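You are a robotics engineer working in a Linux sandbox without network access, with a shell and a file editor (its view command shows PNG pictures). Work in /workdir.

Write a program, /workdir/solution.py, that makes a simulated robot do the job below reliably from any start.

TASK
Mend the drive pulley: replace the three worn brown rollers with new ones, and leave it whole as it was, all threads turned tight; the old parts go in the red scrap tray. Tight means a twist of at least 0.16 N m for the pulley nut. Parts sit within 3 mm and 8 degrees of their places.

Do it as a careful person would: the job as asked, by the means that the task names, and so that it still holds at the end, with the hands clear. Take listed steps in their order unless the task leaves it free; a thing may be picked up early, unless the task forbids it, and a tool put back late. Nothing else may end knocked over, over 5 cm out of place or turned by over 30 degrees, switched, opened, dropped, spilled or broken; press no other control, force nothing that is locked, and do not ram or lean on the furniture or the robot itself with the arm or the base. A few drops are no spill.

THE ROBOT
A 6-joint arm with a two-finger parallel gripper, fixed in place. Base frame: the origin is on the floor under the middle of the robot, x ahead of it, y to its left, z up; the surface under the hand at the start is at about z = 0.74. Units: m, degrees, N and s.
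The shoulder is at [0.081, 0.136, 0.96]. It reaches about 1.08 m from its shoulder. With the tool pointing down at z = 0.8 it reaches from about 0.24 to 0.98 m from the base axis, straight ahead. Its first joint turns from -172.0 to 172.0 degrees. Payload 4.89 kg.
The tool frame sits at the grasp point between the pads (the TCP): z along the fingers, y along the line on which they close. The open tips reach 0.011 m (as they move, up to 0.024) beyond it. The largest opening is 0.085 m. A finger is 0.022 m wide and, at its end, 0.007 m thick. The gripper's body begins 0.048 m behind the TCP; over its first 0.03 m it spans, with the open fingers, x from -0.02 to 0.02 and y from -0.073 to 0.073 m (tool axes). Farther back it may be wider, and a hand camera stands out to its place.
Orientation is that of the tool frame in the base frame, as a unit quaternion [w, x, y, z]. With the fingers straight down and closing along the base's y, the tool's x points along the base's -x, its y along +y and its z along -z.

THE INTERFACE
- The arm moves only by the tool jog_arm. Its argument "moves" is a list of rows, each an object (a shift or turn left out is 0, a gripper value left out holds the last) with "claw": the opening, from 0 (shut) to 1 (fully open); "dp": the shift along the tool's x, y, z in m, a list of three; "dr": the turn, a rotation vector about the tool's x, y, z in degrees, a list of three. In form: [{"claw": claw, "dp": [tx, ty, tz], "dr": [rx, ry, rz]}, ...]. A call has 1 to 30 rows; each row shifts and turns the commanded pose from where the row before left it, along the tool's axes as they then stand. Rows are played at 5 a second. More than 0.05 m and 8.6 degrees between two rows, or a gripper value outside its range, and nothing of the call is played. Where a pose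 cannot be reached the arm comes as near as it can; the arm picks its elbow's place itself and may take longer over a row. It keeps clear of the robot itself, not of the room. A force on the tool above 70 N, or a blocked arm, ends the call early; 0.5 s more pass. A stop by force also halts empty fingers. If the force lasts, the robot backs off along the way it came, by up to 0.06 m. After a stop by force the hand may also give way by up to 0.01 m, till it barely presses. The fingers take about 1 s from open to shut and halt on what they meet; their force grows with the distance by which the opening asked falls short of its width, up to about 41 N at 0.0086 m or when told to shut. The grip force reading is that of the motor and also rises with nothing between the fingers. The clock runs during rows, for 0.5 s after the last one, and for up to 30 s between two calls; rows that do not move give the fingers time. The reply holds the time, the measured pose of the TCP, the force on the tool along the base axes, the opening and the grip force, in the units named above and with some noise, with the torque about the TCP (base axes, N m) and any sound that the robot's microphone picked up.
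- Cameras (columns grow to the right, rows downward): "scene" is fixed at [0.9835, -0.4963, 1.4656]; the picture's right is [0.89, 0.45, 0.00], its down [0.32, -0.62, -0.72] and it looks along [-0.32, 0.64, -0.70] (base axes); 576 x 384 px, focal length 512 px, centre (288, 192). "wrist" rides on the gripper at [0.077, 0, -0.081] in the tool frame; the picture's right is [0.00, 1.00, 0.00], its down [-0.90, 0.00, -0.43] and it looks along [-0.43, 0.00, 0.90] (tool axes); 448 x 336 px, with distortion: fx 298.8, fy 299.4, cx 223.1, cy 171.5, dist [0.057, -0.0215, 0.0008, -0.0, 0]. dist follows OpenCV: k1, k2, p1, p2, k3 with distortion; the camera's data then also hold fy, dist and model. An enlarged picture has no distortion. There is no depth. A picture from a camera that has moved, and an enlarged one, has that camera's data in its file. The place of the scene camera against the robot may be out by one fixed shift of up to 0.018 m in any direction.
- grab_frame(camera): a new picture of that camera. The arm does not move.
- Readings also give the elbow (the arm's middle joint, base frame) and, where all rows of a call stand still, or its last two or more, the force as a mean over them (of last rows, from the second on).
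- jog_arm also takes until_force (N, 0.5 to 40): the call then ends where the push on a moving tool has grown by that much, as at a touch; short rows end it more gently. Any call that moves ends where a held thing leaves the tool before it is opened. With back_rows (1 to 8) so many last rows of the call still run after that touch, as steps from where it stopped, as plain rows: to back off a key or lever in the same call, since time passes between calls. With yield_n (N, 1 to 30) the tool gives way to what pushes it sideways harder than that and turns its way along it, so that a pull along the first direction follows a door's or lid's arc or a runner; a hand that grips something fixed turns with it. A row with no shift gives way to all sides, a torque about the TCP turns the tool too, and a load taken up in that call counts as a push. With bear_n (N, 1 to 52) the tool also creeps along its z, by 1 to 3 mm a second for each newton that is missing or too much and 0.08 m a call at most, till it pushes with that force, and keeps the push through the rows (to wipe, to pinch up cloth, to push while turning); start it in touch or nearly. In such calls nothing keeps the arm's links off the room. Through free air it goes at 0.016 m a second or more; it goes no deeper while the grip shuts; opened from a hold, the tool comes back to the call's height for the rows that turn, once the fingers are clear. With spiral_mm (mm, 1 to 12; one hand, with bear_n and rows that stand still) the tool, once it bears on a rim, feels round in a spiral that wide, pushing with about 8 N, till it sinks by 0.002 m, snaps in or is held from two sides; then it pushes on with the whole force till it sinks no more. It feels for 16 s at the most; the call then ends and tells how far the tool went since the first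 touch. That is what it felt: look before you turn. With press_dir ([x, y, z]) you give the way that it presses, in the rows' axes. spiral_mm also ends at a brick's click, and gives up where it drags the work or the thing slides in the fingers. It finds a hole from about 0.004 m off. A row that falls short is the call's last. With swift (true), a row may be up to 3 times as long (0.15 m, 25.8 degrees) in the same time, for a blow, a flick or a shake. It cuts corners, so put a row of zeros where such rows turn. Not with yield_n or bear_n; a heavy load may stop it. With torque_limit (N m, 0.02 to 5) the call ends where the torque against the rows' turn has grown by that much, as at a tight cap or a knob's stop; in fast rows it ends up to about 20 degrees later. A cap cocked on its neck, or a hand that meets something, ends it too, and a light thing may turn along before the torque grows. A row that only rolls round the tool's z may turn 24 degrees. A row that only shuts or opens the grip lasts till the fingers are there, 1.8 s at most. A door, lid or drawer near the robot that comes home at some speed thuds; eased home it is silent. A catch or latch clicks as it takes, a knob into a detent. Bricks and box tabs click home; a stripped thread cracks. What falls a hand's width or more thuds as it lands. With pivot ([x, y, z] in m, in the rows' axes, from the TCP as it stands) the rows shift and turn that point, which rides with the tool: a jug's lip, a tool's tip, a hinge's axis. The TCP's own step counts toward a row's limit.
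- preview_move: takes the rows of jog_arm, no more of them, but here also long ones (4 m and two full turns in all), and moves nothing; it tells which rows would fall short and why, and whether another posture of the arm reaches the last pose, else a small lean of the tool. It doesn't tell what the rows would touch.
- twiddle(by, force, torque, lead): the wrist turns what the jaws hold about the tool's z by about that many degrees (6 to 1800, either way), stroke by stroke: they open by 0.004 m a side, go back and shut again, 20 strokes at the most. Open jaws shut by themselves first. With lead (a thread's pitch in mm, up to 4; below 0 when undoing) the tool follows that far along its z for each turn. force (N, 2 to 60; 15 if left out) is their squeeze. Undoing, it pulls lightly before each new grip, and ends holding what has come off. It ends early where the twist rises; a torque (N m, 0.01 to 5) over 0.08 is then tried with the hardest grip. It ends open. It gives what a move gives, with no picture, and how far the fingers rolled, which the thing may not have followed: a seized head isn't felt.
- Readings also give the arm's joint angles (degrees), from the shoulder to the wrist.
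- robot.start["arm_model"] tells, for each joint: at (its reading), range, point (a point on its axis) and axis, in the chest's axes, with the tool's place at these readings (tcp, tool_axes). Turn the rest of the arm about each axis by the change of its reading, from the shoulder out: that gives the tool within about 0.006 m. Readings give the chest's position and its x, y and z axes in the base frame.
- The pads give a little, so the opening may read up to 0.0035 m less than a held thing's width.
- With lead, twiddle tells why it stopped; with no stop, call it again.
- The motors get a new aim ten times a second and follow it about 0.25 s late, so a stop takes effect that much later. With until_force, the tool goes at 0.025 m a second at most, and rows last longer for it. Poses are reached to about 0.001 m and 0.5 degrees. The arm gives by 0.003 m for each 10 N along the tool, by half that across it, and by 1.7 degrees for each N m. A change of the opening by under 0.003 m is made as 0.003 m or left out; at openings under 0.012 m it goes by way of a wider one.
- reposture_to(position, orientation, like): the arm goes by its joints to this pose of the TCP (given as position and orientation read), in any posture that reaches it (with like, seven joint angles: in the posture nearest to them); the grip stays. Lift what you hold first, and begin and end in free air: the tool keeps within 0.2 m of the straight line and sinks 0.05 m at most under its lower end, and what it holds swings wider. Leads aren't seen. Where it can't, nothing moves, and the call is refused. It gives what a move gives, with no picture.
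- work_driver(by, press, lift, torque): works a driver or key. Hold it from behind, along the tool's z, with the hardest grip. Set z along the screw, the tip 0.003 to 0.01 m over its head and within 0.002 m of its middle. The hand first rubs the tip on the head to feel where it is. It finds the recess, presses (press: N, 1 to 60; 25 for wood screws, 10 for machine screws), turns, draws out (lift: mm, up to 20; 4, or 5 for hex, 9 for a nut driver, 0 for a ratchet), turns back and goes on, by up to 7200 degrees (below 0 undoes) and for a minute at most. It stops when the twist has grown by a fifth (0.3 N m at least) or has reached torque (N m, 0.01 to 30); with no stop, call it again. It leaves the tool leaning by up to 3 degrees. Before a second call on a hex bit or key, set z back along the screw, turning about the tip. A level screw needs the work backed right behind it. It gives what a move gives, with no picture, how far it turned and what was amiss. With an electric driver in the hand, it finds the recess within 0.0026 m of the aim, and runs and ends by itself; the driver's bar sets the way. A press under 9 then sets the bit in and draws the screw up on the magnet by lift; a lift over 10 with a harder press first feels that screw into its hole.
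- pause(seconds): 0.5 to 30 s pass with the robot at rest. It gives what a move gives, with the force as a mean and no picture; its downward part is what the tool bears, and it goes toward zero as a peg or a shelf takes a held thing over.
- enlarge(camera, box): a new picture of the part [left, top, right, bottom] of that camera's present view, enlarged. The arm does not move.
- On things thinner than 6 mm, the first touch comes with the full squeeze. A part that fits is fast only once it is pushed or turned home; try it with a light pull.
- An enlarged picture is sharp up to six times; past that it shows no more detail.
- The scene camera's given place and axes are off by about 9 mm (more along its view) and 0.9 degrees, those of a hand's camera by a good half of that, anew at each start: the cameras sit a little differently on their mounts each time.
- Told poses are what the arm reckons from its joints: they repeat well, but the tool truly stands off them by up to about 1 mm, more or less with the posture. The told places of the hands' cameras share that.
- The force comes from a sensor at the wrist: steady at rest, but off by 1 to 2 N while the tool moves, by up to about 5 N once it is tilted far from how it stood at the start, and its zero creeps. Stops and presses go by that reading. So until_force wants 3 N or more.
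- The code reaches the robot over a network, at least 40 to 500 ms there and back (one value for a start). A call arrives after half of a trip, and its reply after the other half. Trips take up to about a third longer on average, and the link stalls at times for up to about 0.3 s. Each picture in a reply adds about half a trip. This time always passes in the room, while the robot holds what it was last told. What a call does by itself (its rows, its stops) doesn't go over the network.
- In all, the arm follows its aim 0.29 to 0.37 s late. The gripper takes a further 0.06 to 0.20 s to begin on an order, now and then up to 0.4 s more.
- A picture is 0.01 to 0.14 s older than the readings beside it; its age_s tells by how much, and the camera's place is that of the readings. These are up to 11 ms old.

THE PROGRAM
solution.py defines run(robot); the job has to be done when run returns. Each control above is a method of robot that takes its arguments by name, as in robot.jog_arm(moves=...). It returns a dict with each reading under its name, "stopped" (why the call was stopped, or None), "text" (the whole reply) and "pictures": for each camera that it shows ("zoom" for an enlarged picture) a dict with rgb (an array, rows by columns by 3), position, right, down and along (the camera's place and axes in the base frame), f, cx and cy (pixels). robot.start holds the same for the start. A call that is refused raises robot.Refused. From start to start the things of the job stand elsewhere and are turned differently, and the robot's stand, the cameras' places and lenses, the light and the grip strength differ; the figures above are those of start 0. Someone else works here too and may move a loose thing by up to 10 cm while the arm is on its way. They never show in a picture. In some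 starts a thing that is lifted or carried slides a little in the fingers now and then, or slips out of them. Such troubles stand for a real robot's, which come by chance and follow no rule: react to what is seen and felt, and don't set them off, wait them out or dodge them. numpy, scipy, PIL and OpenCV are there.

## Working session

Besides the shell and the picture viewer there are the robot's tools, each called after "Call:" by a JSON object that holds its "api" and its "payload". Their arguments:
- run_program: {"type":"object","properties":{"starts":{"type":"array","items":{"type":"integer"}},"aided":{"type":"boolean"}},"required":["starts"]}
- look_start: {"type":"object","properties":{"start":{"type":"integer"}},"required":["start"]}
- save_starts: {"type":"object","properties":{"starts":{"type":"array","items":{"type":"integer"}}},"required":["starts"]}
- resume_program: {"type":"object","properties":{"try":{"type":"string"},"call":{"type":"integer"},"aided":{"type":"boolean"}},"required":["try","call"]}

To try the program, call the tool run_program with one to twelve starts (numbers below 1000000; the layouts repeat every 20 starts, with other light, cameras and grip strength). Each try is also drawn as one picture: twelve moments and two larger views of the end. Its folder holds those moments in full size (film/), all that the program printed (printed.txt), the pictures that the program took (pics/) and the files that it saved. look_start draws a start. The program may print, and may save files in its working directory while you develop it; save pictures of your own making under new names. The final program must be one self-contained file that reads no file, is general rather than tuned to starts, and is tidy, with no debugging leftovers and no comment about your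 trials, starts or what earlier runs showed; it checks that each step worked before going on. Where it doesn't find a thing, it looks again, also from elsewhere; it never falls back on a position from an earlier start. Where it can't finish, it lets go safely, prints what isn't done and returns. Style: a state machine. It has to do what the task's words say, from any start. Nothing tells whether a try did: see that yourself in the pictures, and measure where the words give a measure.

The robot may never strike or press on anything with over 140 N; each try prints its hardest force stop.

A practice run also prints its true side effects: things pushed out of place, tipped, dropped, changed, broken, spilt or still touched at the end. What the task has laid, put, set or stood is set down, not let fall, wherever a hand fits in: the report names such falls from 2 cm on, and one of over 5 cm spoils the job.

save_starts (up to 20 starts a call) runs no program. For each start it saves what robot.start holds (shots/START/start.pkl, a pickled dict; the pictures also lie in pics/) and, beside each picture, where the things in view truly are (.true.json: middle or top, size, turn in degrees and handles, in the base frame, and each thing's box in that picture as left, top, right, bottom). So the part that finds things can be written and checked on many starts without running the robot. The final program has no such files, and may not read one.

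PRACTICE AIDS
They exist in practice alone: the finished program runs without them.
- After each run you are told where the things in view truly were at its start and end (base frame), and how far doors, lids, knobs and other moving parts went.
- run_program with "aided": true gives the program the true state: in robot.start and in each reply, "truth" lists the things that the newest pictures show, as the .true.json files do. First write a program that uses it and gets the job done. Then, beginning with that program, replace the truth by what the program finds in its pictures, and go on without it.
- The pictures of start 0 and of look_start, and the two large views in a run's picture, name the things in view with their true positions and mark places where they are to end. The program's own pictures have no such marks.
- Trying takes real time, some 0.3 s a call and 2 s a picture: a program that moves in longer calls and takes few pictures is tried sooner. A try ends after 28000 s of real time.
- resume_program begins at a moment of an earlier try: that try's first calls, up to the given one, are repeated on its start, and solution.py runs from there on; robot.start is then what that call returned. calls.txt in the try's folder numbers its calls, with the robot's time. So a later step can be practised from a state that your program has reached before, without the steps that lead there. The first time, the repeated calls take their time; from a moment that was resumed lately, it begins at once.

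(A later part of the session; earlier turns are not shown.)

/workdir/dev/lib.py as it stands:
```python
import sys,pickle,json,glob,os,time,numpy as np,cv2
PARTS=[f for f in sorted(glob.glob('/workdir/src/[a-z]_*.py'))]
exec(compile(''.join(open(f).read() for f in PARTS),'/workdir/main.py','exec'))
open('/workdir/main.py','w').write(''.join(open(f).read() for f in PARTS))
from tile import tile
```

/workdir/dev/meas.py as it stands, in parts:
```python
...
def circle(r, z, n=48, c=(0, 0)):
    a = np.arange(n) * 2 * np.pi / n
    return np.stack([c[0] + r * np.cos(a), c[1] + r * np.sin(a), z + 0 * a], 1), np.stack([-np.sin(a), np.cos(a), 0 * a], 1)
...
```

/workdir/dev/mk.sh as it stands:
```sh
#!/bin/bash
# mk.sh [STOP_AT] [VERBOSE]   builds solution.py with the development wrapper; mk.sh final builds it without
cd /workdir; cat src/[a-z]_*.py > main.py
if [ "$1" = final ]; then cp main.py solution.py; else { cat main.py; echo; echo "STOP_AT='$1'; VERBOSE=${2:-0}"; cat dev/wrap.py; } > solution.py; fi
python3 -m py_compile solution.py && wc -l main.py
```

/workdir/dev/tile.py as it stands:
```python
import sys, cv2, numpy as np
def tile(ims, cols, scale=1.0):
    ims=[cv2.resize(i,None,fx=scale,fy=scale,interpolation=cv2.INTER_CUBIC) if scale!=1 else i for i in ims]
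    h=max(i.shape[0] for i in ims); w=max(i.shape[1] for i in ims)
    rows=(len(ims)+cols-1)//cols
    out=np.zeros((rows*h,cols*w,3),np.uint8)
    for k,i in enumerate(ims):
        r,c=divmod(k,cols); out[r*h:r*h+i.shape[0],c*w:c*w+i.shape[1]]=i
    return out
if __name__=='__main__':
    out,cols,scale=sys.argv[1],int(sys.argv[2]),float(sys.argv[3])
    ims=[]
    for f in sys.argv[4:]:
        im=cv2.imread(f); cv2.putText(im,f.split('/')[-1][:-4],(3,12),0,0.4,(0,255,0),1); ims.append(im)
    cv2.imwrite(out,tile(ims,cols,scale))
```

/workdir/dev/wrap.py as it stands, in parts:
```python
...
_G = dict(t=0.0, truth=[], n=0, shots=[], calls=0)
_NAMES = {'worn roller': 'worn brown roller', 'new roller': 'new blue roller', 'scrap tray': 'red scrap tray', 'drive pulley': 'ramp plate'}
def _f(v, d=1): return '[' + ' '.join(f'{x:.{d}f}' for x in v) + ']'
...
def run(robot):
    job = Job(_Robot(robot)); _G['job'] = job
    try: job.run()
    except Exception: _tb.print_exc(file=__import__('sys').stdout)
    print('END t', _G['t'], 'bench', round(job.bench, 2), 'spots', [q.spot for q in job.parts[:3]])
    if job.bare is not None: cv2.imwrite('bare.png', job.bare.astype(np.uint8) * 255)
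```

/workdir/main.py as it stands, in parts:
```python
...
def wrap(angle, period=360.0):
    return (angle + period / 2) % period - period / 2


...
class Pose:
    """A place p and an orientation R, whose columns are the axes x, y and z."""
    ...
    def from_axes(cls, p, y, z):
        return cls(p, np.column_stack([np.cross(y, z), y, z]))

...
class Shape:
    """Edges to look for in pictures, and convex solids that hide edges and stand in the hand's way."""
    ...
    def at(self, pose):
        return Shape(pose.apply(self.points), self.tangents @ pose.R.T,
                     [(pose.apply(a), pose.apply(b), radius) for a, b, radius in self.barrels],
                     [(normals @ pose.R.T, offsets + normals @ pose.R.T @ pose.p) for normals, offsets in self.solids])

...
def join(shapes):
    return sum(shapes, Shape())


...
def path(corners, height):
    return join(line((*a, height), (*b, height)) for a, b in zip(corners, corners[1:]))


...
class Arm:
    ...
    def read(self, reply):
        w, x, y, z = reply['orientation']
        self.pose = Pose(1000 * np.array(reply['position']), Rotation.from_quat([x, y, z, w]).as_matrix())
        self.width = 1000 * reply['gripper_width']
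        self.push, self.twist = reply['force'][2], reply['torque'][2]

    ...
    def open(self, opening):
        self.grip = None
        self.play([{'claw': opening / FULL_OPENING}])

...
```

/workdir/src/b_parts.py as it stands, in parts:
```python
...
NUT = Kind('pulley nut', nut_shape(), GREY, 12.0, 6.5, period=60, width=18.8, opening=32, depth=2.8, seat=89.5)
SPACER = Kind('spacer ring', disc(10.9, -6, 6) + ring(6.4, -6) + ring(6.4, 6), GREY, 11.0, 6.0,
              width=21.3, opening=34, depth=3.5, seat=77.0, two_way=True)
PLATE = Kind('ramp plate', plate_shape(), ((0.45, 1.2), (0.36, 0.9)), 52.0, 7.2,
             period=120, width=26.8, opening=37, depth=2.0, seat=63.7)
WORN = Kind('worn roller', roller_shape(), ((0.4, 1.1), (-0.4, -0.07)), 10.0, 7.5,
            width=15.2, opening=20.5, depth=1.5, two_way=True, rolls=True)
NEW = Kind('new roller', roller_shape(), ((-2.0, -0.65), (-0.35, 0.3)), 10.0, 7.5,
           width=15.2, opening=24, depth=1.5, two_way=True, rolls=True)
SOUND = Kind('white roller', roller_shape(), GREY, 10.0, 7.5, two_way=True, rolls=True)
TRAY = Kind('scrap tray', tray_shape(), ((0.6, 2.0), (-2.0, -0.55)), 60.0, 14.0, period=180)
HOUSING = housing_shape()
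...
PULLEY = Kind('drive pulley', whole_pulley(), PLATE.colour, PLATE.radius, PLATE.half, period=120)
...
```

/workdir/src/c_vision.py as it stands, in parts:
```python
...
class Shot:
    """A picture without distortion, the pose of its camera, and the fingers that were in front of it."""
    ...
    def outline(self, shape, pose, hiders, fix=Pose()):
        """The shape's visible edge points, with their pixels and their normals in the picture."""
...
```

Call:
{"api": "run_program", "payload": {"starts": [0,1,8,17], "aided": true}}

```text
start 0: the program ran to its end; ended at 26 s after 20 calls; force stops 0; side effects: none; picture: runs/010_start0/film.png
truly, at the start (base frame, m): new blue roller middle [0.526, 0.21, 0.756], turned -140.0 degrees; new blue roller middle [0.554, 0.176, 0.756], turned -140.0 degrees; new blue roller middle [0.582, 0.142, 0.756], turned -140.0 degrees; ramp plate middle [0.647, 0.053, 0.804], turned -45.0 degrees; spacer ring middle [0.647, 0.053, 0.817], turned -45.0 degrees; pulley nut middle [0.647, 0.053, 0.829], turned -45.0 degrees; red scrap tray top [0.77, -0.112, 0.744], turned -29.0 degrees; roller board middle [0.623, 0.233, 0.745], turned -50.0 degrees; brass thumb nut middle [0.477, 0.34, 0.764], turned -45.0 degrees; red scrap tray middle [0.77, -0.112, 0.754], turned -29.0 degrees; brass thumb nut middle [0.442, 0.375, 0.764], turned -45.0 degrees
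truly, at the end (base frame, m): new blue roller middle [0.582, 0.142, 0.756], turned -140.0 degrees; ramp plate middle [0.647, 0.053, 0.804], turned -45.0 degrees; spacer ring middle [0.647, 0.053, 0.817], turned -45.0 degrees; pulley nut middle [0.647, 0.053, 0.829], turned -45.0 degrees; red scrap tray top [0.77, -0.112, 0.744], turned -29.0 degrees; roller board middle [0.623, 0.233, 0.745], turned -50.0 degrees; red scrap tray middle [0.77, -0.112, 0.754], turned -29.0 degrees; yellow air inlet middle [0.538, 0.411, 0.766], turned -45.0 degrees; nut board middle [0.473, 0.408, 0.748], turned -45.0 degrees; pressure gauge middle [0.496, 0.453, 0.77], turned -45.0 degrees; drive pulley leaflet middle [0.962, 0.378, 0.873], turned -35.0 degrees
0s c0 FIND_PULLEY pulley nut to the mat w 85.1 z 1045.4 roll -9 F 0.0 T 0.0
    s5 drive pulley cov 0.82 at[650.0 55.0 802.3] d[4.2 0.6 -1.4] yaw 74.8 axis[0.00 0.01 1.00] err[3.0 2.0 -1.7] yaw -45 tilt 0
4s c5 SURVEY pulley nut to the mat w 85.1 z 1059.7 roll 0 F 0.3 T 0.0
    s9 drive pulley cov 0.82 at[648.5 49.6 802.3] d[-1.5 -5.5 -1.4] yaw 74.9 axis[-0.00 0.00 1.00] 
    s11 drive pulley cov 0.84 at[643.6 54.1 801.3] d[-6.4 -0.9 -2.4] yaw 74.8 axis[0.00 -0.00 1.00] 
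    s17 drive pulley cov 0.75 at[648.4 55.8 804.0] d[-1.6 0.8 0.3] yaw 74.9 axis[0.01 0.00 1.00] err[1.4 2.8 -0.0] yaw -45 tilt 0
    s7 drive pulley cov 0.72 at[647.8 49.5 801.9] d[-2.2 -5.6 -1.8] yaw 74.8 axis[0.01 -0.01 1.00] 
    s13 drive pulley cov 0.79 at[644.0 54.1 802.8] d[-6.0 -0.9 -0.9] yaw 74.7 axis[-0.02 0.01 1.00] 
    s15 drive pulley cov 0.76 at[650.7 55.5 801.2] d[0.7 0.4 -2.5] yaw 74.7 axis[-0.00 -0.00 1.00] 
    joint at[647.2 53.0 803.7] yaw 74.6 axis[0.00 0.00 1.00] err[0.2 -0.0 -0.3] yaw -45 tilt 0 fix[-3.07 -0.55 -3.19][0.17 0.02 0.24]
    feel left -0.2 off[0.2 -0.8 -0.2] F 0.9
    joint at[647.2 53.0 803.5] yaw 74.6 axis[0.00 0.00 1.00] err[0.2 -0.0 -0.5] yaw -45 tilt 0 fix[-3.06 -0.62 -3.02][0.17 0.02 0.24]
    s17 pulley nut cov 0.93 at[647.2 53.0 829.3] d[-0.0 0.1 0.0] yaw 14.3 axis[-0.00 -0.00 1.00] 
26s c20 LOCATE pulley nut to the mat w 0.0 z 885.1 roll -0 F 0.3 T -0.03
END t 25.7 bench 739.82 spots [array([524.238741  ,  97.97901977, 739.81527013]), array([731.238741  , 166.97901977, 739.81527013]), array([809.238741  ,  67.97901977, 739.81527013])]

start 1: the program ran to its end; ended at 27 s after 20 calls; force stops 0; side effects: none; picture: runs/010_start1/film.png
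truly, at the start (base frame, m): new blue roller middle [0.752, -0.333, 0.756], turned 180.0 degrees; new blue roller middle [0.751, -0.377, 0.756], turned 180.0 degrees; new blue roller middle [0.751, -0.421, 0.756], turned 180.0 degrees; ramp plate middle [0.645, -0.52, 0.804], turned -90.0 degrees; spacer ring middle [0.645, -0.52, 0.817], turned -90.0 degrees; pulley nut middle [0.645, -0.52, 0.829], turned -90.0 degrees; red scrap tray top [0.738, -0.659, 0.744], turned -90.0 degrees; brass thumb nut middle [0.728, -0.147, 0.764], turned -90.0 degrees; brass thumb nut middle [0.728, -0.197, 0.764], turned -90.0 degrees; brass thumb nut middle [0.728, -0.097, 0.764], turned -90.0 degrees; brass thumb nut middle [0.778, -0.097, 0.764], turned -90.0 degrees; nut board middle [0.773, -0.146, 0.748], turned -90.0 degrees; pressure gauge middle [0.821, -0.13, 0.77], turned -90.0 degrees; yellow air inlet middle [0.821, -0.19, 0.766], turned -90.0 degrees
truly, at the end (base frame, m): new blue roller middle [0.751, -0.377, 0.756], turned 180.0 degrees; new blue roller middle [0.751, -0.421, 0.756], turned 180.0 degrees; ramp plate middle [0.645, -0.52, 0.804], turned -90.0 degrees; spacer ring middle [0.645, -0.52, 0.817], turned -90.0 degrees; pulley nut middle [0.645, -0.52, 0.829], turned -90.0 degrees; red scrap tray top [0.738, -0.659, 0.744], turned -90.0 degrees; red scrap tray middle [0.738, -0.659, 0.754], turned -90.0 degrees; roller board middle [0.841, -0.377, 0.745], turned -90.0 degrees; brass thumb nut middle [0.728, -0.197, 0.764], turned -90.0 degrees; brass thumb nut middle [0.728, -0.147, 0.764], turned -90.0 degrees; nut board middle [0.773, -0.146, 0.748], turned -90.0 degrees; drive pulley leaflet middle [1.092, -0.523, 0.873], turned -94.0 degrees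; brass thumb nut middle [0.728, -0.097, 0.764], turned -90.0 degrees
0s c0 FIND_PULLEY pulley nut to the mat w 85.1 z 1065.7 roll -36 F 0.0 T 0.0
    s5 drive pulley cov 0.82 at[640.7 -524.1 800.7] d[3.1 -2.5 -3.0] yaw 29.4 axis[0.01 0.00 1.00] err[-4.3 -4.1 -3.3] yaw -90 tilt 0
5s c5 SURVEY pulley nut to the mat w 85.1 z 1060.5 roll -0 F -0.1 T 0.01
    s9 drive pulley cov 0.77 at[644.9 -515.3 801.5] d[4.2 8.8 -2.2] yaw 29.5 axis[-0.01 -0.01 1.00] 
    s11 drive pulley cov 0.51 at[647.9 -525.0 803.0] d[7.2 -0.9 -0.7] yaw 29.7 axis[-0.02 -0.05 1.00] 
    s17 drive pulley cov 0.73 at[641.0 -522.2 802.3] d[0.3 2.0 -1.4] yaw 29.6 axis[0.01 -0.00 1.00] err[-4.0 -2.2 -1.7] yaw -90 tilt 0
    s7 drive pulley cov 0.69 at[644.3 -513.7 803.2] d[3.6 10.5 -0.5] yaw 29.4 axis[-0.00 -0.01 1.00] 
    s13 drive pulley cov 0.72 at[649.2 -523.0 802.7] d[8.4 1.1 -1.0] yaw 28.3 axis[0.01 -0.04 1.00] 
    s15 drive pulley cov 0.80 at[639.8 -523.2 803.6] d[-0.9 1.0 -0.1] yaw 29.0 axis[0.03 -0.00 1.00] 
    joint at[645.2 -519.8 803.7] yaw 29.6 axis[-0.00 -0.00 1.00] err[0.2 0.2 -0.3] yaw -90 tilt 0 fix[2.92 1.12 -3.79][0.00 0.50 0.08]
    feel left -0.2 off[0.3 -0.3 -0.2] F 1.2
    joint at[645.2 -519.8 803.5] yaw 29.6 axis[-0.00 -0.00 1.00] err[0.2 0.2 -0.5] yaw -90 tilt 0 fix[2.89 1.03 -3.70][-0.00 0.50 0.06]
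    s17 pulley nut cov 0.94 at[645.1 -519.8 829.3] d[-0.1 0.0 0.0] yaw 30.1 axis[0.00 -0.00 1.00] 
27s c20 LOCATE pulley nut to the mat w 0.0 z 884.7 roll -0 F -0.2 T -0.01
END t 26.7 bench 739.82 spots [array([ 633.21057337, -657.76465546,  739.81527013]), array([ 783.21057337, -507.76465546,  739.81527013]), array([ 630.21057337, -357.76465546,  739.81527013])]

start 8: the program ran to its end; ended at 34 s after 20 calls; force stops 0; side effects: none; picture: runs/010_start8/film.png
truly, at the start (base frame, m): new blue roller middle [0.525, -0.357, 0.756], turned 150.0 degrees; new blue roller middle [0.503, -0.395, 0.756], turned 150.0 degrees; new blue roller middle [0.481, -0.433, 0.756], turned 150.0 degrees; white roller middle [0.468, -0.585, 0.786], turned -150.0 degrees; ramp plate middle [0.495, -0.57, 0.804], turned -90.0 degrees; spacer ring middle [0.495, -0.57, 0.817], turned -90.0 degrees; pulley nut middle [0.495, -0.57, 0.829], turned -90.0 degrees; worn brown roller middle [0.468, -0.554, 0.786], turned 150.0 degrees; red scrap tray top [0.561, -0.747, 0.744], turned -89.0 degrees
truly, at the end (base frame, m): new blue roller middle [0.525, -0.357, 0.756], turned 150.0 degrees; new blue roller middle [0.503, -0.395, 0.756], turned 150.0 degrees; new blue roller middle [0.481, -0.433, 0.756], turned 150.0 degrees; ramp plate middle [0.495, -0.57, 0.804], turned -90.0 degrees; spacer ring middle [0.495, -0.57, 0.817], turned -90.0 degrees; pulley nut middle [0.495, -0.57, 0.829], turned -90.0 degrees; red scrap tray top [0.561, -0.747, 0.744], turned -89.0 degrees; roller board middle [0.581, -0.44, 0.745], turned -120.0 degrees; red scrap tray middle [0.561, -0.747, 0.754], turned -89.0 degrees; brass thumb nut middle [0.578,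 -0.197, 0.764], turned -90.0 degrees; nut board middle [0.623, -0.196, 0.748], turned -90.0 degrees; drive pulley leaflet middle [0.935, -0.593, 0.873], turned -97.0 degrees; pressure gauge middle [0.671, -0.18, 0.77], turned -90.0 degrees; brass thumb nut middle [0.578, -0.147, 0.764], turned -90.0 degrees
0s c0 FIND_PULLEY pulley nut to the mat w 85.1 z 1022.0 roll -96 F 0.0 T 0.0
    s5 drive pulley cov 0.80 at[491.1 -573.5 801.0] d[0.9 -3.1 -2.7] yaw 29.5 axis[0.02 -0.00 1.00] err[-3.9 -3.5 -3.0] yaw -90 tilt 0
6s c5 SURVEY pulley nut to the mat w 85.1 z 1061.0 roll -0 F 0.1 T 0.0
    s9 drive pulley cov 0.76 at[495.5 -565.8 801.1] d[4.4 7.8 -2.6] yaw 29.5 axis[-0.01 -0.01 1.00] 
    s11 drive pulley cov 0.60 at[497.6 -574.7 802.5] d[6.5 -1.2 -1.2] yaw 29.6 axis[-0.03 -0.03 1.00] 
    s17 drive pulley cov 0.73 at[492.3 -572.0 801.5] d[1.3 1.5 -2.2] yaw 29.4 axis[0.02 -0.01 1.00] err[-2.7 -2.0 -2.5] yaw -90 tilt 0
    s7 drive pulley cov 0.70 at[496.1 -564.8 803.6] d[5.0 8.8 -0.1] yaw 29.6 axis[-0.02 0.00 1.00] 
    s13 drive pulley cov 0.78 at[500.7 -573.4 803.8] d[9.7 0.1 0.1] yaw 29.9 axis[0.04 -0.01 1.00] 
    s15 drive pulley cov 0.74 at[490.2 -572.4 803.8] d[-0.9 1.2 0.1] yaw 29.9 axis[-0.03 0.01 1.00] 
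    joint at[495.7 -569.9 803.7] yaw 29.6 axis[0.00 0.00 1.00] err[0.7 0.1 -0.3] yaw -90 tilt 0 fix[2.69 0.08 -5.05][-0.12 0.44 0.10]
    feel left 0.0 off[-0.0 -0.4 0.0] F 0.8
    joint at[495.8 -569.9 803.7] yaw 29.7 axis[0.00 0.00 1.00] err[0.8 0.1 -0.3] yaw -90 tilt 0 fix[2.65 0.11 -5.08][-0.11 0.46 0.07]
    s17 pulley nut cov 0.92 at[495.7 -569.7 829.5] d[-0.0 0.2 -0.0] yaw 30.2 axis[-0.00 0.00 1.00] 
34s c20 LOCATE pulley nut to the mat w 0.0 z 884.8 roll -0 F -0.3 T 0.0
END t 34.1 bench 740.02 spots [array([ 429.75419887, -464.88610445,  740.01527019]), array([ 450.75419887, -701.88610445,  740.01527019]), array([ 660.75419887, -629.88610445,  740.01527019])]

start 17: the program ran to its end; ended at 31 s after 20 calls; force stops 0; side effects: none; picture: runs/010_start17/film.png
truly, at the start (base frame, m): new blue roller middle [0.781, -0.417, 0.756], turned -176.0 degrees; new blue roller middle [0.785, -0.461, 0.756], turned -176.0 degrees; new blue roller middle [0.788, -0.505, 0.756], turned -176.0 degrees; white roller middle [0.722, -0.536, 0.786], turned -30.0 degrees; white roller middle [0.668, -0.536, 0.786], turned -150.0 degrees; ramp plate middle [0.695, -0.52, 0.804], turned -90.0 degrees; spacer ring middle [0.695, -0.52, 0.817], turned -90.0 degrees; pulley nut middle [0.695, -0.52, 0.829], turned -90.0 degrees; worn brown roller middle [0.695, -0.551, 0.786], turned -90.0 degrees; red scrap tray top [0.764, -0.68, 0.744], turned -105.0 degrees; brass thumb nut middle [0.778, -0.097, 0.764], turned -90.0 degrees; brass thumb nut middle [0.778, -0.147, 0.764], turned -90.0 degrees; brass thumb nut middle [0.828, -0.097, 0.764], turned -90.0 degrees; brass thumb nut middle [0.778, -0.197, 0.764], turned -90.0 degrees; pressure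 gauge middle [0.871, -0.13, 0.77], turned -90.0 degrees; nut board middle [0.823, -0.146, 0.748], turned -90.0 degrees
truly, at the end (base frame, m): new blue roller middle [0.781, -0.417, 0.756], turned -176.0 degrees; new blue roller middle [0.785, -0.461, 0.756], turned -176.0 degrees; new blue roller middle [0.788, -0.505, 0.756], turned -176.0 degrees; white roller middle [0.722, -0.536, 0.786], turned -30.0 degrees; white roller middle [0.668, -0.536, 0.786], turned -150.0 degrees; ramp plate middle [0.695, -0.52, 0.804], turned -90.0 degrees; spacer ring middle [0.695, -0.52, 0.817], turned -90.0 degrees; pulley nut middle [0.695, -0.52, 0.829], turned -90.0 degrees; worn brown roller middle [0.695, -0.551, 0.786], turned -90.0 degrees; red scrap tray top [0.764, -0.68, 0.744], turned -105.0 degrees; red scrap tray middle [0.764, -0.68, 0.754], turned -105.0 degrees; roller board middle [0.874, -0.454, 0.745], turned -86.0 degrees; brass thumb nut middle [0.778, -0.197, 0.764], turned -90.0 degrees; yellow air inlet middle [0.871, -0.19, 0.766], turned -90.0 degrees; brass thumb nut middle [0.778, -0.147, 0.764], turned -90.0 degrees; nut board middle [0.823, -0.146, 0.748], turned -90.0 degrees
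0s c0 FIND_PULLEY pulley nut to the mat w 85.1 z 1036.1 roll -14 F 0.0 T 0.0
    s5 drive pulley cov 0.86 at[690.4 -512.2 802.8] d[2.5 -0.9 -0.9] yaw 30.0 axis[0.01 0.00 1.00] err[-4.6 7.8 -1.2] yaw -90 tilt 0
6s c5 SURVEY pulley nut to the mat w 85.1 z 1059.6 roll -0 F 0.2 T 0.0
    s9 drive pulley cov 0.85 at[704.1 -520.1 801.4] d[13.7 -7.9 -2.3] yaw 30.2 axis[0.01 0.00 1.00] 
    s11 drive pulley cov 0.62 at[690.0 -529.9 802.1] d[-0.4 -17.8 -1.6] yaw 31.3 axis[-0.01 -0.04 1.00] 
    s17 drive pulley cov 0.87 at[690.2 -512.0 801.9] d[-0.2 0.2 -1.8] yaw 30.2 axis[-0.00 0.00 1.00] err[-4.8 8.0 -2.1] yaw -90 tilt 0
    s7 drive pulley cov 0.78 at[703.8 -520.0 802.9] d[13.4 -7.8 -0.8] yaw 30.1 axis[-0.01 0.00 1.00] 
    s13 drive pulley cov 0.84 at[690.2 -527.6 802.5] d[-0.2 -15.4 -1.2] yaw 30.1 axis[0.01 -0.00 1.00] 
    s15 drive pulley cov 0.87 at[690.5 -512.5 801.8] d[0.1 -0.4 -1.9] yaw 29.9 axis[0.02 0.01 1.00] 
    joint at[694.8 -520.0 803.7] yaw 29.8 axis[0.00 -0.00 1.00] err[-0.2 -0.0 -0.3] yaw -90 tilt 0 fix[-1.66 9.62 1.92][0.19 -0.08 0.26]
    feel left -0.2 off[0.3 -0.3 -0.2] F 0.7
    joint at[694.8 -520.0 803.5] yaw 29.8 axis[0.00 -0.00 1.00] err[-0.2 -0.0 -0.5] yaw -90 tilt 0 fix[-1.64 9.54 2.10][0.19 -0.09 0.27]
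    s17 pulley nut cov 0.96 at[694.8 -520.1 829.3] d[0.0 -0.0 0.0] yaw 29.5 axis[-0.00 -0.00 1.00] 
31s c20 LOCATE pulley nut to the mat w 0.0 z 885.0 roll 0 F 0.0 T 0.0
END t 30.6 bench 739.82 spots [array([ 625.81432014, -616.04490601,  739.81527012]), array([ 649.81432014, -652.04490601,  739.81527012]), array([ 679.81432014, -358.04490601,  739.81527012])]
```

```bash
cd /workdir; python3 - <<'E'
p='dev/wrap.py'; s=open(p).read()
s=s.replace("_NAMES =","""_print = print; _log = []
def print(*a, **k):
    line = ' '.join(map(str, a))
    with open('log.txt', 'a') as f: f.write(line + '\\n')
    if any(w in line for w in ('AFTER_', 'Not finished', 'Done', 'END', 'Traceback', 'RIGHT_')): _print(line[:900])
_NAMES =""",1)
s=s.replace("except Exception: _tb.print_exc(file=__import__('sys').stdout)","except Exception: print(_tb.format_exc()[-1500:] + 'Traceback')")
s=s.replace(""", 'spots', [q.spot for q in job.parts[:3]])""",""", 'calls', _G['calls'])""")
s=s.replace("_print(line[:900])","_print(line[:1600])")
open(p,'w').write(s)
E
dev/mk.sh none 1; wc -l src/*
```

```text
1264 main.py
  185 src/a_geometry.py
  108 src/b_parts.py
  210 src/c_vision.py
  208 src/d_robot.py
  553 src/e_job.py
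 1264 total
```

Call:
{"api": "run_program", "payload": {"starts": [0], "aided": true}}

```text
start 0: the program ran to its end; ended at 283 s after 159 calls; force stops 0; side effects: vr worn1 is still touched; picture: runs/011_start0/film.png
truly, at the start (base frame, m): new blue roller middle [0.526, 0.21, 0.756], turned -140.0 degrees; new blue roller middle [0.554, 0.176, 0.756], turned -140.0 degrees; new blue roller middle [0.582, 0.142, 0.756], turned -140.0 degrees; ramp plate middle [0.647, 0.053, 0.804], turned -45.0 degrees; spacer ring middle [0.647, 0.053, 0.817], turned -45.0 degrees; pulley nut middle [0.647, 0.053, 0.829], turned -45.0 degrees; red scrap tray top [0.77, -0.112, 0.744], turned -29.0 degrees; roller board middle [0.623, 0.233, 0.745], turned -50.0 degrees; brass thumb nut middle [0.477, 0.34, 0.764], turned -45.0 degrees; red scrap tray middle [0.77, -0.112, 0.754], turned -29.0 degrees; brass thumb nut middle [0.442, 0.375, 0.764], turned -45.0 degrees
truly, at the end (base frame, m): white roller middle [0.677, 0.061, 0.786], turned 15.0 degrees; ramp plate middle [0.808, 0.068, 0.747], turned -45.0 degrees; spacer ring middle [0.731, 0.166, 0.746], turned -29.0 degrees; worn brown roller middle [0.729, -0.111, 0.759], turned -20.0 degrees; red scrap tray top [0.77, -0.112, 0.744], turned -29.0 degrees; red scrap tray middle [0.77, -0.112, 0.754], turned -29.0 degrees; roller board middle [0.623, 0.233, 0.745], turned -50.0 degrees
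Not finished: too many tries at: worn roller to the tray. Still to do: worn roller to the tray; worn roller to the tray; worn roller to the tray; new roller to the pulley; new roller to the pulley; new roller to the pulley; ramp plate to the pulley; spacer ring to the pulley; pulley nut to the pulley
END t 282.8 bench 739.72 calls 159
```

```bash
cd /workdir; sed -n '14,400p' runs/011_start0/log.txt | cut -c1-170 | awk 'NR<22 || NR>62' | head -130
```

```text
    s17 drive pulley cov 0.76 at[648.7 55.8 803.4] d[-1.3 0.8 -0.3] yaw 74.9 axis[0.01 0.00 1.00] err[1.7 2.8 -0.6] yaw -45 tilt 0
    s7 drive pulley cov 0.74 at[649.0 51.5 803.8] d[-1.0 -3.5 0.1] yaw 75.8 axis[0.04 0.01 1.00] 
    s13 drive pulley cov 0.79 at[644.0 54.2 802.8] d[-6.0 -0.9 -0.9] yaw 74.7 axis[-0.01 0.01 1.00] 
    s15 drive pulley cov 0.78 at[650.5 55.5 801.7] d[0.5 0.4 -2.0] yaw 74.8 axis[0.00 -0.00 1.00] 
    joint at[647.2 53.0 803.7] yaw 74.8 axis[0.00 0.00 1.00] err[0.2 -0.0 -0.3] yaw -45 tilt 0 fix[-3.21 -0.51 -3.14][0.17 0.06 0.14]
      c18 t21.5 jog1 p[647.2 53.2 879.7] j7 -0.1 F[0.5 0.3 0.7] Tz 0.01 w 0.0 
      c19 t24.2 jog15 p[647.3 53.0 859.7] j7 0.2 F[0.3 0.0 1.3] Tz 0.0 w 0.0 stopped in row 11: the force on the tool changed by as much as was asked; the commanded pose 
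    feel left -0.3 off[0.1 0.0 -0.3] F 1.3
      c20 t25.1 jog1 p[647.0 53.0 885.2] j7 0.2 F[0.1 0.5 0.0] Tz -0.03 w 0.0 
    joint at[647.2 53.0 803.4] yaw 74.8 axis[0.00 0.00 1.00] err[0.2 -0.0 -0.6] yaw -45 tilt 0 fix[-3.22 -0.62 -2.87][0.18 0.06 0.14]
    s17 pulley nut cov 0.90 at[647.2 53.0 829.2] d[-0.0 0.0 0.0] yaw 14.2 axis[0.00 -0.00 1.00] 
25s c20 LOCATE pulley nut to the mat w 0.0 z 885.2 roll 0 F 0.0 T -0.03
25s c20 APPROACH pulley nut to the mat w 0.0 z 885.2 roll 0 F 0.0 T -0.03
      c21 t28.5 jog8 p[647.4 52.8 880.1] j7 127.4 F[0.6 -0.1 0.7] Tz 0.01 w 31.9 
    s22 pulley nut cov 1.00 at[647.6 52.7 829.2] d[0.4 -0.3 -0.0] yaw 14.6 axis[0.00 -0.00 1.00] err[0.6 -0.3 0.2] yaw -45 tilt 0
28s c22 GRASP pulley nut to the mat w 31.9 z 880.1 roll 127 F 0.7 T 0.01
      c23 t31.7 jog11 p[647.7 52.4 850.5] j7 127.4 F[0.5 -0.1 0.7] Tz 0.02 w 31.9 
    feel left None off[0.1 -0.3 -0.0] F 0.7
      c24 t33.2 jog1 p[647.3 52.7 850.5] j7 127.3 F[-1.2 1.7 0.7] Tz 0.03 w 19.2 
33s c24 UNSCREW pulley nut to the mat w 19.2 z 850.5 roll 127 F 0.7 T 0.03
      c25 t37.4 jog13 p[647.3 53.0 851.6] j7 -165.7 F[0.0 -0.3 -0.8] Tz 0.03 w 18.8 
      c60 t117.9 jog14 p[647.9 52.5 861.4] j7 -165.9 F[0.6 0.0 -0.1] Tz -0.01 w 18.8 
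      c61 t119.0 jog2 p[647.9 52.6 863.5] j7 -165.8 F[-0.1 0.0 -0.4] Tz -0.02 w 18.8 
      c62 t120.1 jog2 p[648.0 52.3 865.6] j7 -165.8 F[0.3 -0.1 -0.3] Tz -0.01 w 18.8 
120s c62 CARRY pulley nut to the mat w 18.8 z 865.6 roll -166 F -0.3 T -0.01
      c63 t121.1 jog1 p[647.8 52.6 877.6] j7 -165.8 F[0.3 0.2 -0.4] Tz -0.02 w 18.8 
      c64 t125.8 jog20 p[524.4 96.6 797.0] j7 16.8 F[0.4 -0.1 0.4] Tz 0.01 w 18.8 
126s c64 PLACE pulley nut to the mat w 18.8 z 797.0 roll 17 F 0.4 T 0.01
    s65 pulley nut cov 0.98 at[524.5 96.7 773.1] d[-0.2 -0.1 -0.0] yaw 68.2 axis[-0.00 -0.00 1.00] err[0.5 -0.3 0.1] yaw 8 tilt 0
      c66 t129.1 jog14 p[524.7 97.9 770.3] j7 17.5 F[0.2 -0.2 0.4] Tz 0.0 w 18.8 stopped in row 13: the force on the tool changed by as much as was asked; the commanded p
      c67 t130.0 jog1 p[524.8 98.0 770.3] j7 17.5 F[0.2 -0.3 0.6] Tz 0.0 w 18.8 
    feel left 0.1 off[0.6 0.2 0.1] F 0.6
130s c67 RELEASE pulley nut to the mat w 18.8 z 770.3 roll 18 F 0.6 T 0.0
      c68 t131.1 jog1 p[524.8 98.0 770.3] j7 17.5 F[0.5 -0.3 0.4] Tz 0.01 w 27.9 
      c69 t132.4 jog3 p[524.2 98.2 802.4] j7 17.5 F[0.2 0.1 0.1] Tz -0.01 w 27.9 
    s70 pulley nut cov 1.00 at[524.9 98.2 746.2] d[-0.1 0.0 -0.0] yaw 67.6 axis[-0.01 0.00 1.00] err[0.9 0.2 0.2] yaw 8 tilt 0
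132s c70 LOCATE spacer ring to the mat w 27.9 z 802.4 roll 18 F 0.1 T -0.01
132s c70 APPROACH spacer ring to the mat w 27.9 z 802.4 roll 18 F 0.1 T -0.01
      c71 t135.4 jog10 p[647.7 52.9 867.1] j7 7.2 F[-0.3 -0.1 0.6] Tz 0.01 w 34.0 
    s72 spacer ring cov 0.99 at[647.1 53.0 816.7] d[-0.1 0.1 -0.0] yaw 74.8 axis[0.00 0.00 1.00] err[0.1 0.0 -0.3] yaw -45 tilt 0
135s c72 GRASP spacer ring to the mat w 34.0 z 867.1 roll 7 F 0.6 T 0.01
      c73 t138.6 jog11 p[646.8 52.9 837.1] j7 7.1 F[0.1 -0.1 0.4] Tz 0.0 w 34.0 
    feel left None off[-0.3 -0.1 -0.1] F 0.4
      c74 t140.2 jog1 p[646.8 53.0 837.3] j7 7.6 F[-0.1 -0.2 0.5] Tz -0.01 w 22.0 
140s c74 CARRY spacer ring to the mat w 22.0 z 837.3 roll 8 F 0.5 T -0.01
      c75 t141.3 jog2 p[646.9 53.0 877.4] j7 7.6 F[0.4 0.2 -0.2] Tz -0.01 w 22.0 
      c76 t144.7 jog13 p[730.9 167.5 793.7] j7 2.6 F[0.4 0.2 0.1] Tz 0.01 w 22.0 
145s c76 PLACE spacer ring to the mat w 22.0 z 793.7 roll 3 F 0.1 T 0.01
    s77 spacer ring cov 1.00 at[731.3 167.6 773.1] d[0.0 0.1 -0.0] yaw 90.6 axis[-0.01 0.00 1.00] err[0.3 0.6 0.1] yaw -29 tilt 0
      c78 t148.1 jog14 p[731.3 166.0 766.3] j7 2.6 F[0.2 0.0 0.5] Tz 0.01 w 22.0 stopped in row 13: the force on the tool changed by as much as was asked; the commanded p
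      c79 t149.0 jog1 p[731.3 166.0 766.3] j7 2.6 F[0.4 -0.1 0.7] Tz 0.0 w 22.0 
    feel left -0.0 off[0.3 -0.8 -0.0] F 0.7
149s c79 RELEASE spacer ring to the mat w 22.0 z 766.3 roll 3 F 0.7 T 0.0
      c80 t150.3 jog1 p[731.2 166.1 766.3] j7 2.6 F[0.2 0.1 0.4] Tz 0.0 w 30.8 
      c81 t151.6 jog3 p[731.3 165.9 798.1] j7 2.6 F[0.1 -0.2 -0.4] Tz -0.03 w 30.8 
    s82 spacer ring cov 1.00 at[731.3 165.9 745.7] d[-0.2 -0.1 -0.0] yaw 90.7 axis[-0.02 0.01 1.00] err[0.3 -0.1 -0.3] yaw -29 tilt 0
152s c82 LOCATE ramp plate to the mat w 30.8 z 798.1 roll 3 F -0.4 T -0.03
152s c82 APPROACH ramp plate to the mat w 30.8 z 798.1 roll 3 F -0.4 T -0.03
      c83 t154.8 jog11 p[646.3 53.5 855.1] j7 7.3 F[0.4 0.3 0.3] Tz 0.01 w 36.9 
    s84 ramp plate cov 0.94 at[647.2 53.0 803.4] d[-0.0 0.0 -0.0] yaw 74.8 axis[0.00 0.00 1.00] err[0.2 -0.0 -0.6] yaw -45 tilt 0
155s c84 GRASP ramp plate to the mat w 36.9 z 855.1 roll 7 F 0.3 T 0.01
      c85 t157.9 jog11 p[647.6 53.0 824.6] j7 7.3 F[0.4 0.3 0.5] Tz 0.01 w 36.9 
    feel left None off[0.4 0.0 -0.5] F 0.5
      c86 t159.4 jog1 p[647.6 52.9 824.7] j7 7.5 F[0.9 -0.6 0.5] Tz 0.02 w 27.9 
159s c86 CARRY ramp plate to the mat w 27.9 z 824.7 roll 7 F 0.5 T 0.02
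      c87 t160.7 jog3 p[647.1 52.9 878.1] j7 7.4 F[0.4 -0.1 -2.0] Tz -0.02 w 27.9 
      c88 t164.2 jog14 p[810.0 67.7 795.5] j7 10.3 F[0.0 0.0 -1.3] Tz 0.01 w 27.9 
164s c88 PLACE ramp plate to the mat w 27.9 z 795.5 roll 10 F -1.3 T 0.01
    s89 ramp plate cov 0.96 at[809.9 67.7 774.1] d[0.3 -0.0 -0.1] yaw 74.8 axis[0.00 -0.00 1.00] err[0.9 -0.3 -0.9] yaw -45 tilt 0
      c90 t167.5 jog14 p[809.0 68.3 768.5] j7 10.4 F[-0.1 -0.4 -1.2] Tz 0.01 w 27.9 stopped in row 13: the force on the tool changed by as much as was asked; the commande
      c91 t168.4 jog1 p[809.1 68.3 768.7] j7 10.4 F[0.2 -0.3 -1.3] Tz 0.0 w 27.9 
    feel left 0.4 off[-0.2 0.3 0.4] F -1.3
168s c91 RELEASE ramp plate to the mat w 27.9 z 768.7 roll 10 F -1.3 T 0.0
      c92 t169.5 jog1 p[809.1 68.3 768.8] j7 10.4 F[0.2 -0.3 0.7] Tz 0.0 w 37.2 
      c93 t170.8 jog3 p[809.3 68.3 800.2] j7 10.4 F[0.5 0.0 0.1] Tz -0.02 w 37.2 
    s94 ramp plate cov 0.98 at[809.1 68.3 746.9] d[0.1 -0.0 -0.0] yaw 74.9 axis[0.00 -0.00 1.00] err[1.1 0.3 -0.1] yaw -45 tilt 0
171s c94 INSPECT  w 37.2 z 800.2 roll 10 F 0.1 T -0.02
      c95 t173.5 jog9 p[686.8 40.3 899.7] j7 10.5 F[0.2 0.1 -0.1] Tz 0.0 w 85.1 
      c97 t176.9 jog12 p[797.3 -128.8 1059.5] j7 10.5 F[0.5 0.4 0.3] Tz 0.01 w 85.1 
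    s98 scrap tray cov 0.99 at[769.8 -112.6 752.2] d[-7.9 4.7 -1.5] yaw 150.3 axis[0.01 -0.00 1.00] err[-0.2 -0.6 -1.8] yaw -29 tilt 0
177s c98 LOCATE worn roller to the tray w 85.1 z 1059.5 roll 11 F 0.3 T 0.01
177s c98 APPROACH worn roller to the tray w 85.1 z 1059.5 roll 11 F 0.3 T 0.01
      c99 t180.2 jog11 p[655.2 83.9 855.0] j7 -80.0 F[0.6 0.2 0.5] Tz 0.01 w 20.3 
    s100 worn roller cov 1.00 at[655.2 82.4 785.7] d[-0.2 -0.5 0.0] yaw -105.6 axis[-0.96 0.27 -0.00] err[0.2 -0.6 -0.3] yaw 75 tilt 90
180s c100 GRASP worn roller to the tray w 20.3 z 855.0 roll -80 F 0.5 T 0.01
      c101 t184.2 jog15 p[655.3 82.0 808.8] j7 -79.5 F[0.5 0.0 0.6] Tz 0.01 w 20.3 
    feel left None off[0.1 -0.4 0.4] F 0.6
      c102 t185.5 jog1 p[655.2 82.0 808.8] j7 -79.5 F[0.3 0.1 0.5] Tz 0.0 w 14.8 
186s c102 CARRY worn roller to the tray w 14.8 z 808.8 roll -79 F 0.5 T 0.0
      c103 t186.8 jog3 p[654.8 82.1 877.3] j7 -79.5 F[0.3 0.0 -0.1] Tz -0.02 w 14.8 
      c104 t190.5 jog15 p[790.0 -78.8 936.7] j7 -79.2 F[0.5 -0.1 0.4] Tz 0.0 w 14.8 
    s105 scrap tray cov 0.98 at[769.7 -112.6 752.2] d[-0.2 0.0 0.0] yaw 150.4 axis[0.01 -0.00 1.00] err[-0.3 -0.6 -1.8] yaw -29 tilt 0
      c106 t193.8 jog12 p[732.3 -111.8 804.8] j7 -0.2 F[0.3 0.1 0.1] Tz 0.01 w 14.8 
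194s c106 PLACE worn roller to the tray w 14.8 z 804.8 roll -0 F 0.1 T 0.01
    s107 worn roller cov 0.33 at[732.9 -111.9 781.7] d[0.4 -0.1 0.0] yaw 159.3 axis[0.35 0.94 0.00] err[-0.1 0.1 -0.3] yaw -21 tilt 90
    s107 worn roller cov 0.83 at[737.6 -113.2 776.1] d[5.0 -1.3 -5.6] yaw 159.2 axis[0.36 0.93 0.00] err[4.6 -1.2 -5.9] yaw -21 tilt 90
      c108 t195.0 jog1 p[727.6 -110.1 804.6] j7 -0.1 F[0.3 0.1 0.1] Tz 0.0 w 14.8 
      c109 t198.3 jog13 p[727.5 -111.1 777.8] j7 -0.1 F[0.3 0.2 0.3] Tz 0.01 w 14.8 
    feel left None off[-0.1 -0.2 -4.6] F 0.3
      c110 t199.2 jog1 p[727.6 -111.1 782.6] j7 -0.1 F[0.4 -0.2 -0.1] Tz -0.01 w 14.8 
199s c110 CARRY worn roller to the tray w 14.8 z 782.6 roll -0 F -0.1 T -0.01
      c111 t200.7 jog4 p[727.0 -111.0 878.2] j7 -0.1 F[0.6 0.1 -0.1] Tz 0.0 w 14.8 
      c112 t203.4 jog10 p[806.3 -126.1 935.3] j7 -0.3 F[0.0 -0.3 -0.2] Tz 0.0 w 14.8 
    s113 scrap tray cov 0.99 at[769.9 -112.4 752.2] d[0.2 0.1 0.0] yaw 150.4 axis[0.01 -0.00 1.00] err[-0.1 -0.4 -1.8] yaw -29 tilt 0
      c114 t206.5 jog11 p[728.5 -111.0 810.6] j7 0.0 F[0.1 -0.3 0.3] Tz 0.01 w 14.8 
206s c114 PLACE worn roller to the tray w 14.8 z 810.6 roll -0 F 0.3 T 0.01
    s115 worn roller cov 0.83 at[733.7 -112.8 781.9] d[-0.0 -0.0 0.0] yaw 159.2 axis[0.36 0.93 -0.01] err[4.7 -1.8 -6.1] yaw -20 tilt 90
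      c116 t210.2 jog14 p[727.7 -110.8 777.7] j7 -0.1 F[0.2 -0.3 0.0] Tz 0.01 w 14.8 
    feel left None off[-0.1 -0.1 -4.7] F 0.0
      c117 t211.1 jog1 p[728.0 -110.5 782.7] j7 -0.1 F[0.7 0.0 0.0] Tz -0.02 w 14.8 
211s c117 CARRY worn roller to the tray w 14.8 z 782.7 roll -0 F 0.0 T -0.02
      c118 t212.6 jog4 p[726.6 -111.1 877.6] j7 -0.3 F[0.5 0.3 -0.1] Tz -0.01 w 14.8 
      c119 t215.3 jog10 p[807.5 -125.4 935.9] j7 0.1 F[0.0 0.0 0.0] Tz 0.0 w 14.8 
    s120 scrap tray cov 0.98 at[770.0 -112.5 752.2] d[0.2 -0.0 0.0] yaw 150.4 axis[0.01 -0.00 1.00] err[0.0 -0.5 -1.8] yaw -29 tilt 0
      c121 t218.5 jog11 p[728.3 -111.8 810.0] j7 -0.5 F[0.5 0.1 0.3] Tz 0.0 w 14.8 
218s c121 PLACE worn roller to the tray w 14.8 z 810.0 roll -1 F 0.3 T 0.0
    s122 worn roller cov 0.79 at[733.8 -113.4 781.4] d[-0.1 -0.0 0.0] yaw 159.6 axis[0.35 0.94 -0.00] err[4.8 -1.4 -5.6] yaw -20 tilt 90
      c123 t222.2 jog14 p[728.4 -111.2 778.1] j7 -0.1 F[0.8 0.0 0.3] Tz 0.0 w 14.8 
    feel left None off[0.4 -0.5 -4.3] F 0.3
      c124 t223.1 jog1 p[728.2 -111.0 782.2] j7 -0.1 F[0.2 0.3 0.0] Tz 0.0 w 14.8 
223s c124 CARRY worn roller to the tray w 14.8 z 782.2 roll -0 F 0.0 T 0.0
      c125 t224.6 jog4 p[728.6 -110.6 878.0] j7 0.0 F[0.7 0.2 -0.1] Tz -0.03 w 14.8 
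      c126 t227.3 jog10 p[807.1 -125.9 935.5] j7 0.1 F[-0.2 0.3 -0.3] Tz 0.0 w 14.8 
    s127 scrap tray cov 0.99 at[770.4 -112.3 752.2] d[0.3 0.1 0.0] yaw 150.4 axis[0.01 -0.00 1.00] err[0.4 -0.3 -1.8] yaw -29 tilt 0
      c128 t230.4 jog11 p[727.9 -110.4 811.1] j7 -0.4 F[0.4 0.0 0.7] Tz -0.01 w 14.8 
230s c128 PLACE worn roller to the tray w 14.8 z 811.1 roll -0 F 0.7 T -0.01
    s129 worn roller cov 0.79 at[733.1 -112.0 782.4] d[-0.0 0.0 0.0] yaw 159.7 axis[0.35 0.94 -0.00] err[5.1 -2.0 -5.6] yaw -20 tilt 90
      c130 t234.1 jog14 p[728.5 -110.2 776.9] j7 0.0 F[0.5 0.2 0.5] Tz 0.01 w 14.8 
    feel left None off[0.1 0.4 -5.5] F 0.5
      c131 t235.0 jog1 p[728.5 -110.5 782.2] j7 0.0 F[0.6 -0.3 -0.6] Tz -0.01 w 14.8 
```

```bash
cd /workdir; cat >> dev/lib.py <<'E'
KINDS={k.name:k for k in (NUT,SPACER,PLATE,WORN,NEW,SOUND,TRAY,PULLEY)}
TN={'worn brown roller':WORN,'new blue roller':NEW,'red scrap tray':TRAY,'pulley nut':NUT,'spacer ring':SPACER,'ramp plate':PLATE,'white roller':SOUND}
def load(run,n):
    d=pickle.load(open(f'/workdir/runs/{run}/shot{n:03d}.pkl','rb'))
    s=Shot(dict(rgb=cv2.imdecode(d['png'],1),f=d['f'],cx=d['cx'],cy=d['cy']),Pose(d['p'],d['R']),Shape(solids=d['hand'])); s.d=d; s.n=n
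    s.tool=Pose(*d['tool']); s.held=d['held'] and Pose(*d['held']); s.pulley=d['pulley'] and Pose(*d['pulley'])
    return s
def numbers(run): return sorted(int(os.path.basename(f)[4:-4]) for f in glob.glob(f'/workdir/runs/{run}/shot*.pkl'))
def draw(shot,items=(),k=1.0,hiders=Shape(),label=''):
    im=cv2.resize(shot.rgb[...,::-1].astype(np.uint8),None,fx=k,fy=k,interpolation=cv2.INTER_CUBIC if k>1 else cv2.INTER_AREA)
    for (shape,pose),col in zip(items,[(0,255,0),(255,0,255),(0,255,255),(255,255,0)]*5):
        for u,v in (shot.outline(shape,pose,hiders)[1]+.5)*k-.5: cv2.circle(im,(int(u*16),int(v*16)),16,col,-1,cv2.LINE_AA,4)
    cv2.putText(im,f"{shot.n} {shot.d['state']} {label}",(3,12),0,0.4,(0,255,0),1)
    return im
def truths(shot,name): return [t for t in shot.d['truth'] if t['name']==name and 'centre' in t]
E
cd dev; python3 - <<'E'
from lib import *
r='011_start0'
s=load(r,107); a=draw(s,[(WORN.shape,s.tool*s.held)],1.3)
s=load(r,100); b=draw(s,[(WORN.shape,Pose.from_axes([655.2,82.4,785.7],Z,np.array([-.96,.27,0])))],1.3,HOUSING.at(s.pulley))
s=load(r,96); c=draw(s,[(HOUSING,s.pulley)],1.3)
s=load(r,89); d=draw(s,[(PLATE.shape,s.tool*s.held)],1.3)
cv2.imwrite('/tmp/a.png',tile([a,b,c,d],2))
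E
sed -n '30,80p' ../runs/011_start0/log.txt | cut -c1-120 | grep -v "^[0-9]" | head -42
```

```text
      c23 t31.7 jog11 p[647.7 52.4 850.5] j7 127.4 F[0.5 -0.1 0.7] Tz 0.02 w 31.9 
    feel left None off[0.1 -0.3 -0.0] F 0.7
      c24 t33.2 jog1 p[647.3 52.7 850.5] j7 127.3 F[-1.2 1.7 0.7] Tz 0.03 w 19.2 
      c25 t37.4 jog13 p[647.3 53.0 851.6] j7 -165.7 F[0.0 -0.3 -0.8] Tz 0.03 w 18.8 
      c26 t38.5 jog2 p[647.3 53.0 851.6] j7 -165.7 F[0.3 -0.3 -6.9] Tz 0.03 w 18.8 
      c27 t41.2 jog1 p[647.4 52.8 850.4] j7 -165.7 F[0.4 0.0 0.3] Tz 0.0 w 31.9 
      c28 t44.8 jog14 p[646.9 53.0 854.9] j7 134.7 F[0.1 0.0 0.2] Tz -0.01 w 31.9 
      c29 t46.5 jog1 p[646.9 53.0 855.1] j7 134.8 F[0.2 -0.2 0.6] Tz -0.01 w 18.8 
      c30 t50.0 jog14 p[646.9 52.9 856.2] j7 -166.5 F[-1.2 3.1 0.8] Tz -0.03 w 18.8 
      c31 t51.1 jog2 p[646.9 52.9 856.2] j7 -166.6 F[0.3 3.3 -4.1] Tz -0.03 w 18.8 
      c32 t52.9 jog1 p[646.9 52.9 856.2] j7 -166.7 F[0.3 0.2 0.4] Tz -0.01 w 31.9 
      c33 t56.5 jog14 p[647.8 52.3 854.0] j7 133.8 F[0.3 0.3 0.2] Tz 0.0 w 31.9 
      c34 t58.0 jog1 p[647.5 53.0 854.0] j7 133.8 F[-1.1 2.4 0.6] Tz 0.0 w 18.8 
      c35 t61.5 jog14 p[647.4 52.9 855.3] j7 -166.5 F[-0.5 3.4 -1.6] Tz -0.04 w 18.8 
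      c36 t62.6 jog2 p[647.4 52.9 855.3] j7 -166.5 F[0.0 3.0 -4.0] Tz -0.03 w 18.8 
      c37 t64.1 jog1 p[647.4 52.9 855.3] j7 -166.7 F[0.4 0.1 -0.1] Tz -0.01 w 31.9 
      c38 t67.7 jog14 p[648.3 52.3 856.5] j7 133.3 F[0.7 0.1 -0.3] Tz 0.01 w 31.9 
      c39 t69.2 jog1 p[647.5 52.8 856.5] j7 133.3 F[-1.7 2.0 0.4] Tz 0.01 w 18.8 
      c40 t72.7 jog14 p[647.5 52.8 857.6] j7 -165.9 F[-0.8 3.0 0.8] Tz -0.03 w 18.8 
      c41 t73.8 jog2 p[647.5 52.8 857.6] j7 -165.9 F[0.2 2.6 -3.8] Tz -0.03 w 18.8 
      c42 t75.5 jog1 p[647.5 52.8 857.6] j7 -165.9 F[0.3 -0.2 0.2] Tz -0.01 w 31.9 
      c43 t79.1 jog14 p[648.1 52.1 856.8] j7 133.5 F[-0.1 0.0 0.0] Tz -0.01 w 31.9 
      c44 t80.4 jog1 p[647.5 52.7 856.9] j7 133.5 F[-1.7 2.0 0.7] Tz -0.02 w 19.2 
      c45 t83.9 jog14 p[647.3 53.0 857.9] j7 -165.8 F[-1.6 2.9 0.8] Tz -0.03 w 19.2 
      c46 t85.0 jog2 p[647.3 53.0 857.9] j7 -165.9 F[-0.3 2.8 -3.9] Tz -0.03 w 19.2 
      c47 t86.5 jog1 p[647.3 53.0 857.9] j7 -165.8 F[-0.1 -0.2 0.3] Tz -0.01 w 31.9 
      c48 t90.1 jog14 p[647.9 52.0 857.0] j7 134.5 F[0.3 0.0 0.1] Tz 0.0 w 31.9 
      c49 t91.6 jog1 p[647.4 52.9 857.1] j7 134.5 F[-1.7 2.0 0.8] Tz 0.01 w 18.8 
      c50 t95.1 jog14 p[647.3 53.3 858.1] j7 -165.7 F[-1.1 2.9 0.9] Tz -0.03 w 18.8 
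      c51 t96.2 jog2 p[647.3 53.3 858.1] j7 -165.9 F[0.1 2.9 -3.9] Tz -0.02 w 18.8 
      c52 t97.9 jog1 p[647.3 53.3 858.1] j7 -165.9 F[0.4 0.0 0.0] Tz 0.0 w 31.9 
      c53 t101.5 jog14 p[648.4 52.5 858.6] j7 134.4 F[0.6 0.3 -0.1] Tz 0.0 w 31.9 
      c54 t103.0 jog1 p[648.0 53.1 858.6] j7 134.4 F[-1.4 2.1 0.2] Tz -0.01 w 18.8 
      c55 t106.5 jog14 p[647.8 52.8 859.5] j7 -166.3 F[-0.1 0.2 0.0] Tz -0.03 w 18.8 
      c56 t107.6 jog2 p[647.8 52.8 859.6] j7 -166.4 F[0.4 -0.1 -5.2] Tz 0.02 w 18.8 
      c57 t109.3 jog1 p[647.9 52.8 859.6] j7 -166.3 F[0.2 -0.2 0.4] Tz -0.01 w 31.9 
      c58 t112.9 jog14 p[647.9 52.5 860.5] j7 133.6 F[0.3 0.1 0.3] Tz -0.01 w 31.9 
      c59 t114.4 jog1 p[647.5 53.0 860.4] j7 133.5 F[-1.4 2.1 0.7] Tz -0.01 w 18.8 
      c60 t117.9 jog14 p[647.9 52.5 861.4] j7 -165.9 F[0.6 0.0 -0.1] Tz -0.01 w 18.8 
      c61 t119.0 jog2 p[647.9 52.6 863.5] j7 -165.8 F[-0.1 0.0 -0.4] Tz -0.02 w 18.8 
      c62 t120.1 jog2 p[648.0 52.3 865.6] j7 -165.8 F[0.3 -0.1 -0.3] Tz -0.01 w 18.8 
      c63 t121.1 jog1 p[647.8 52.6 877.6] j7 -165.8 F[0.3 0.2 -0.4] Tz -0.02 w 18.8 
```

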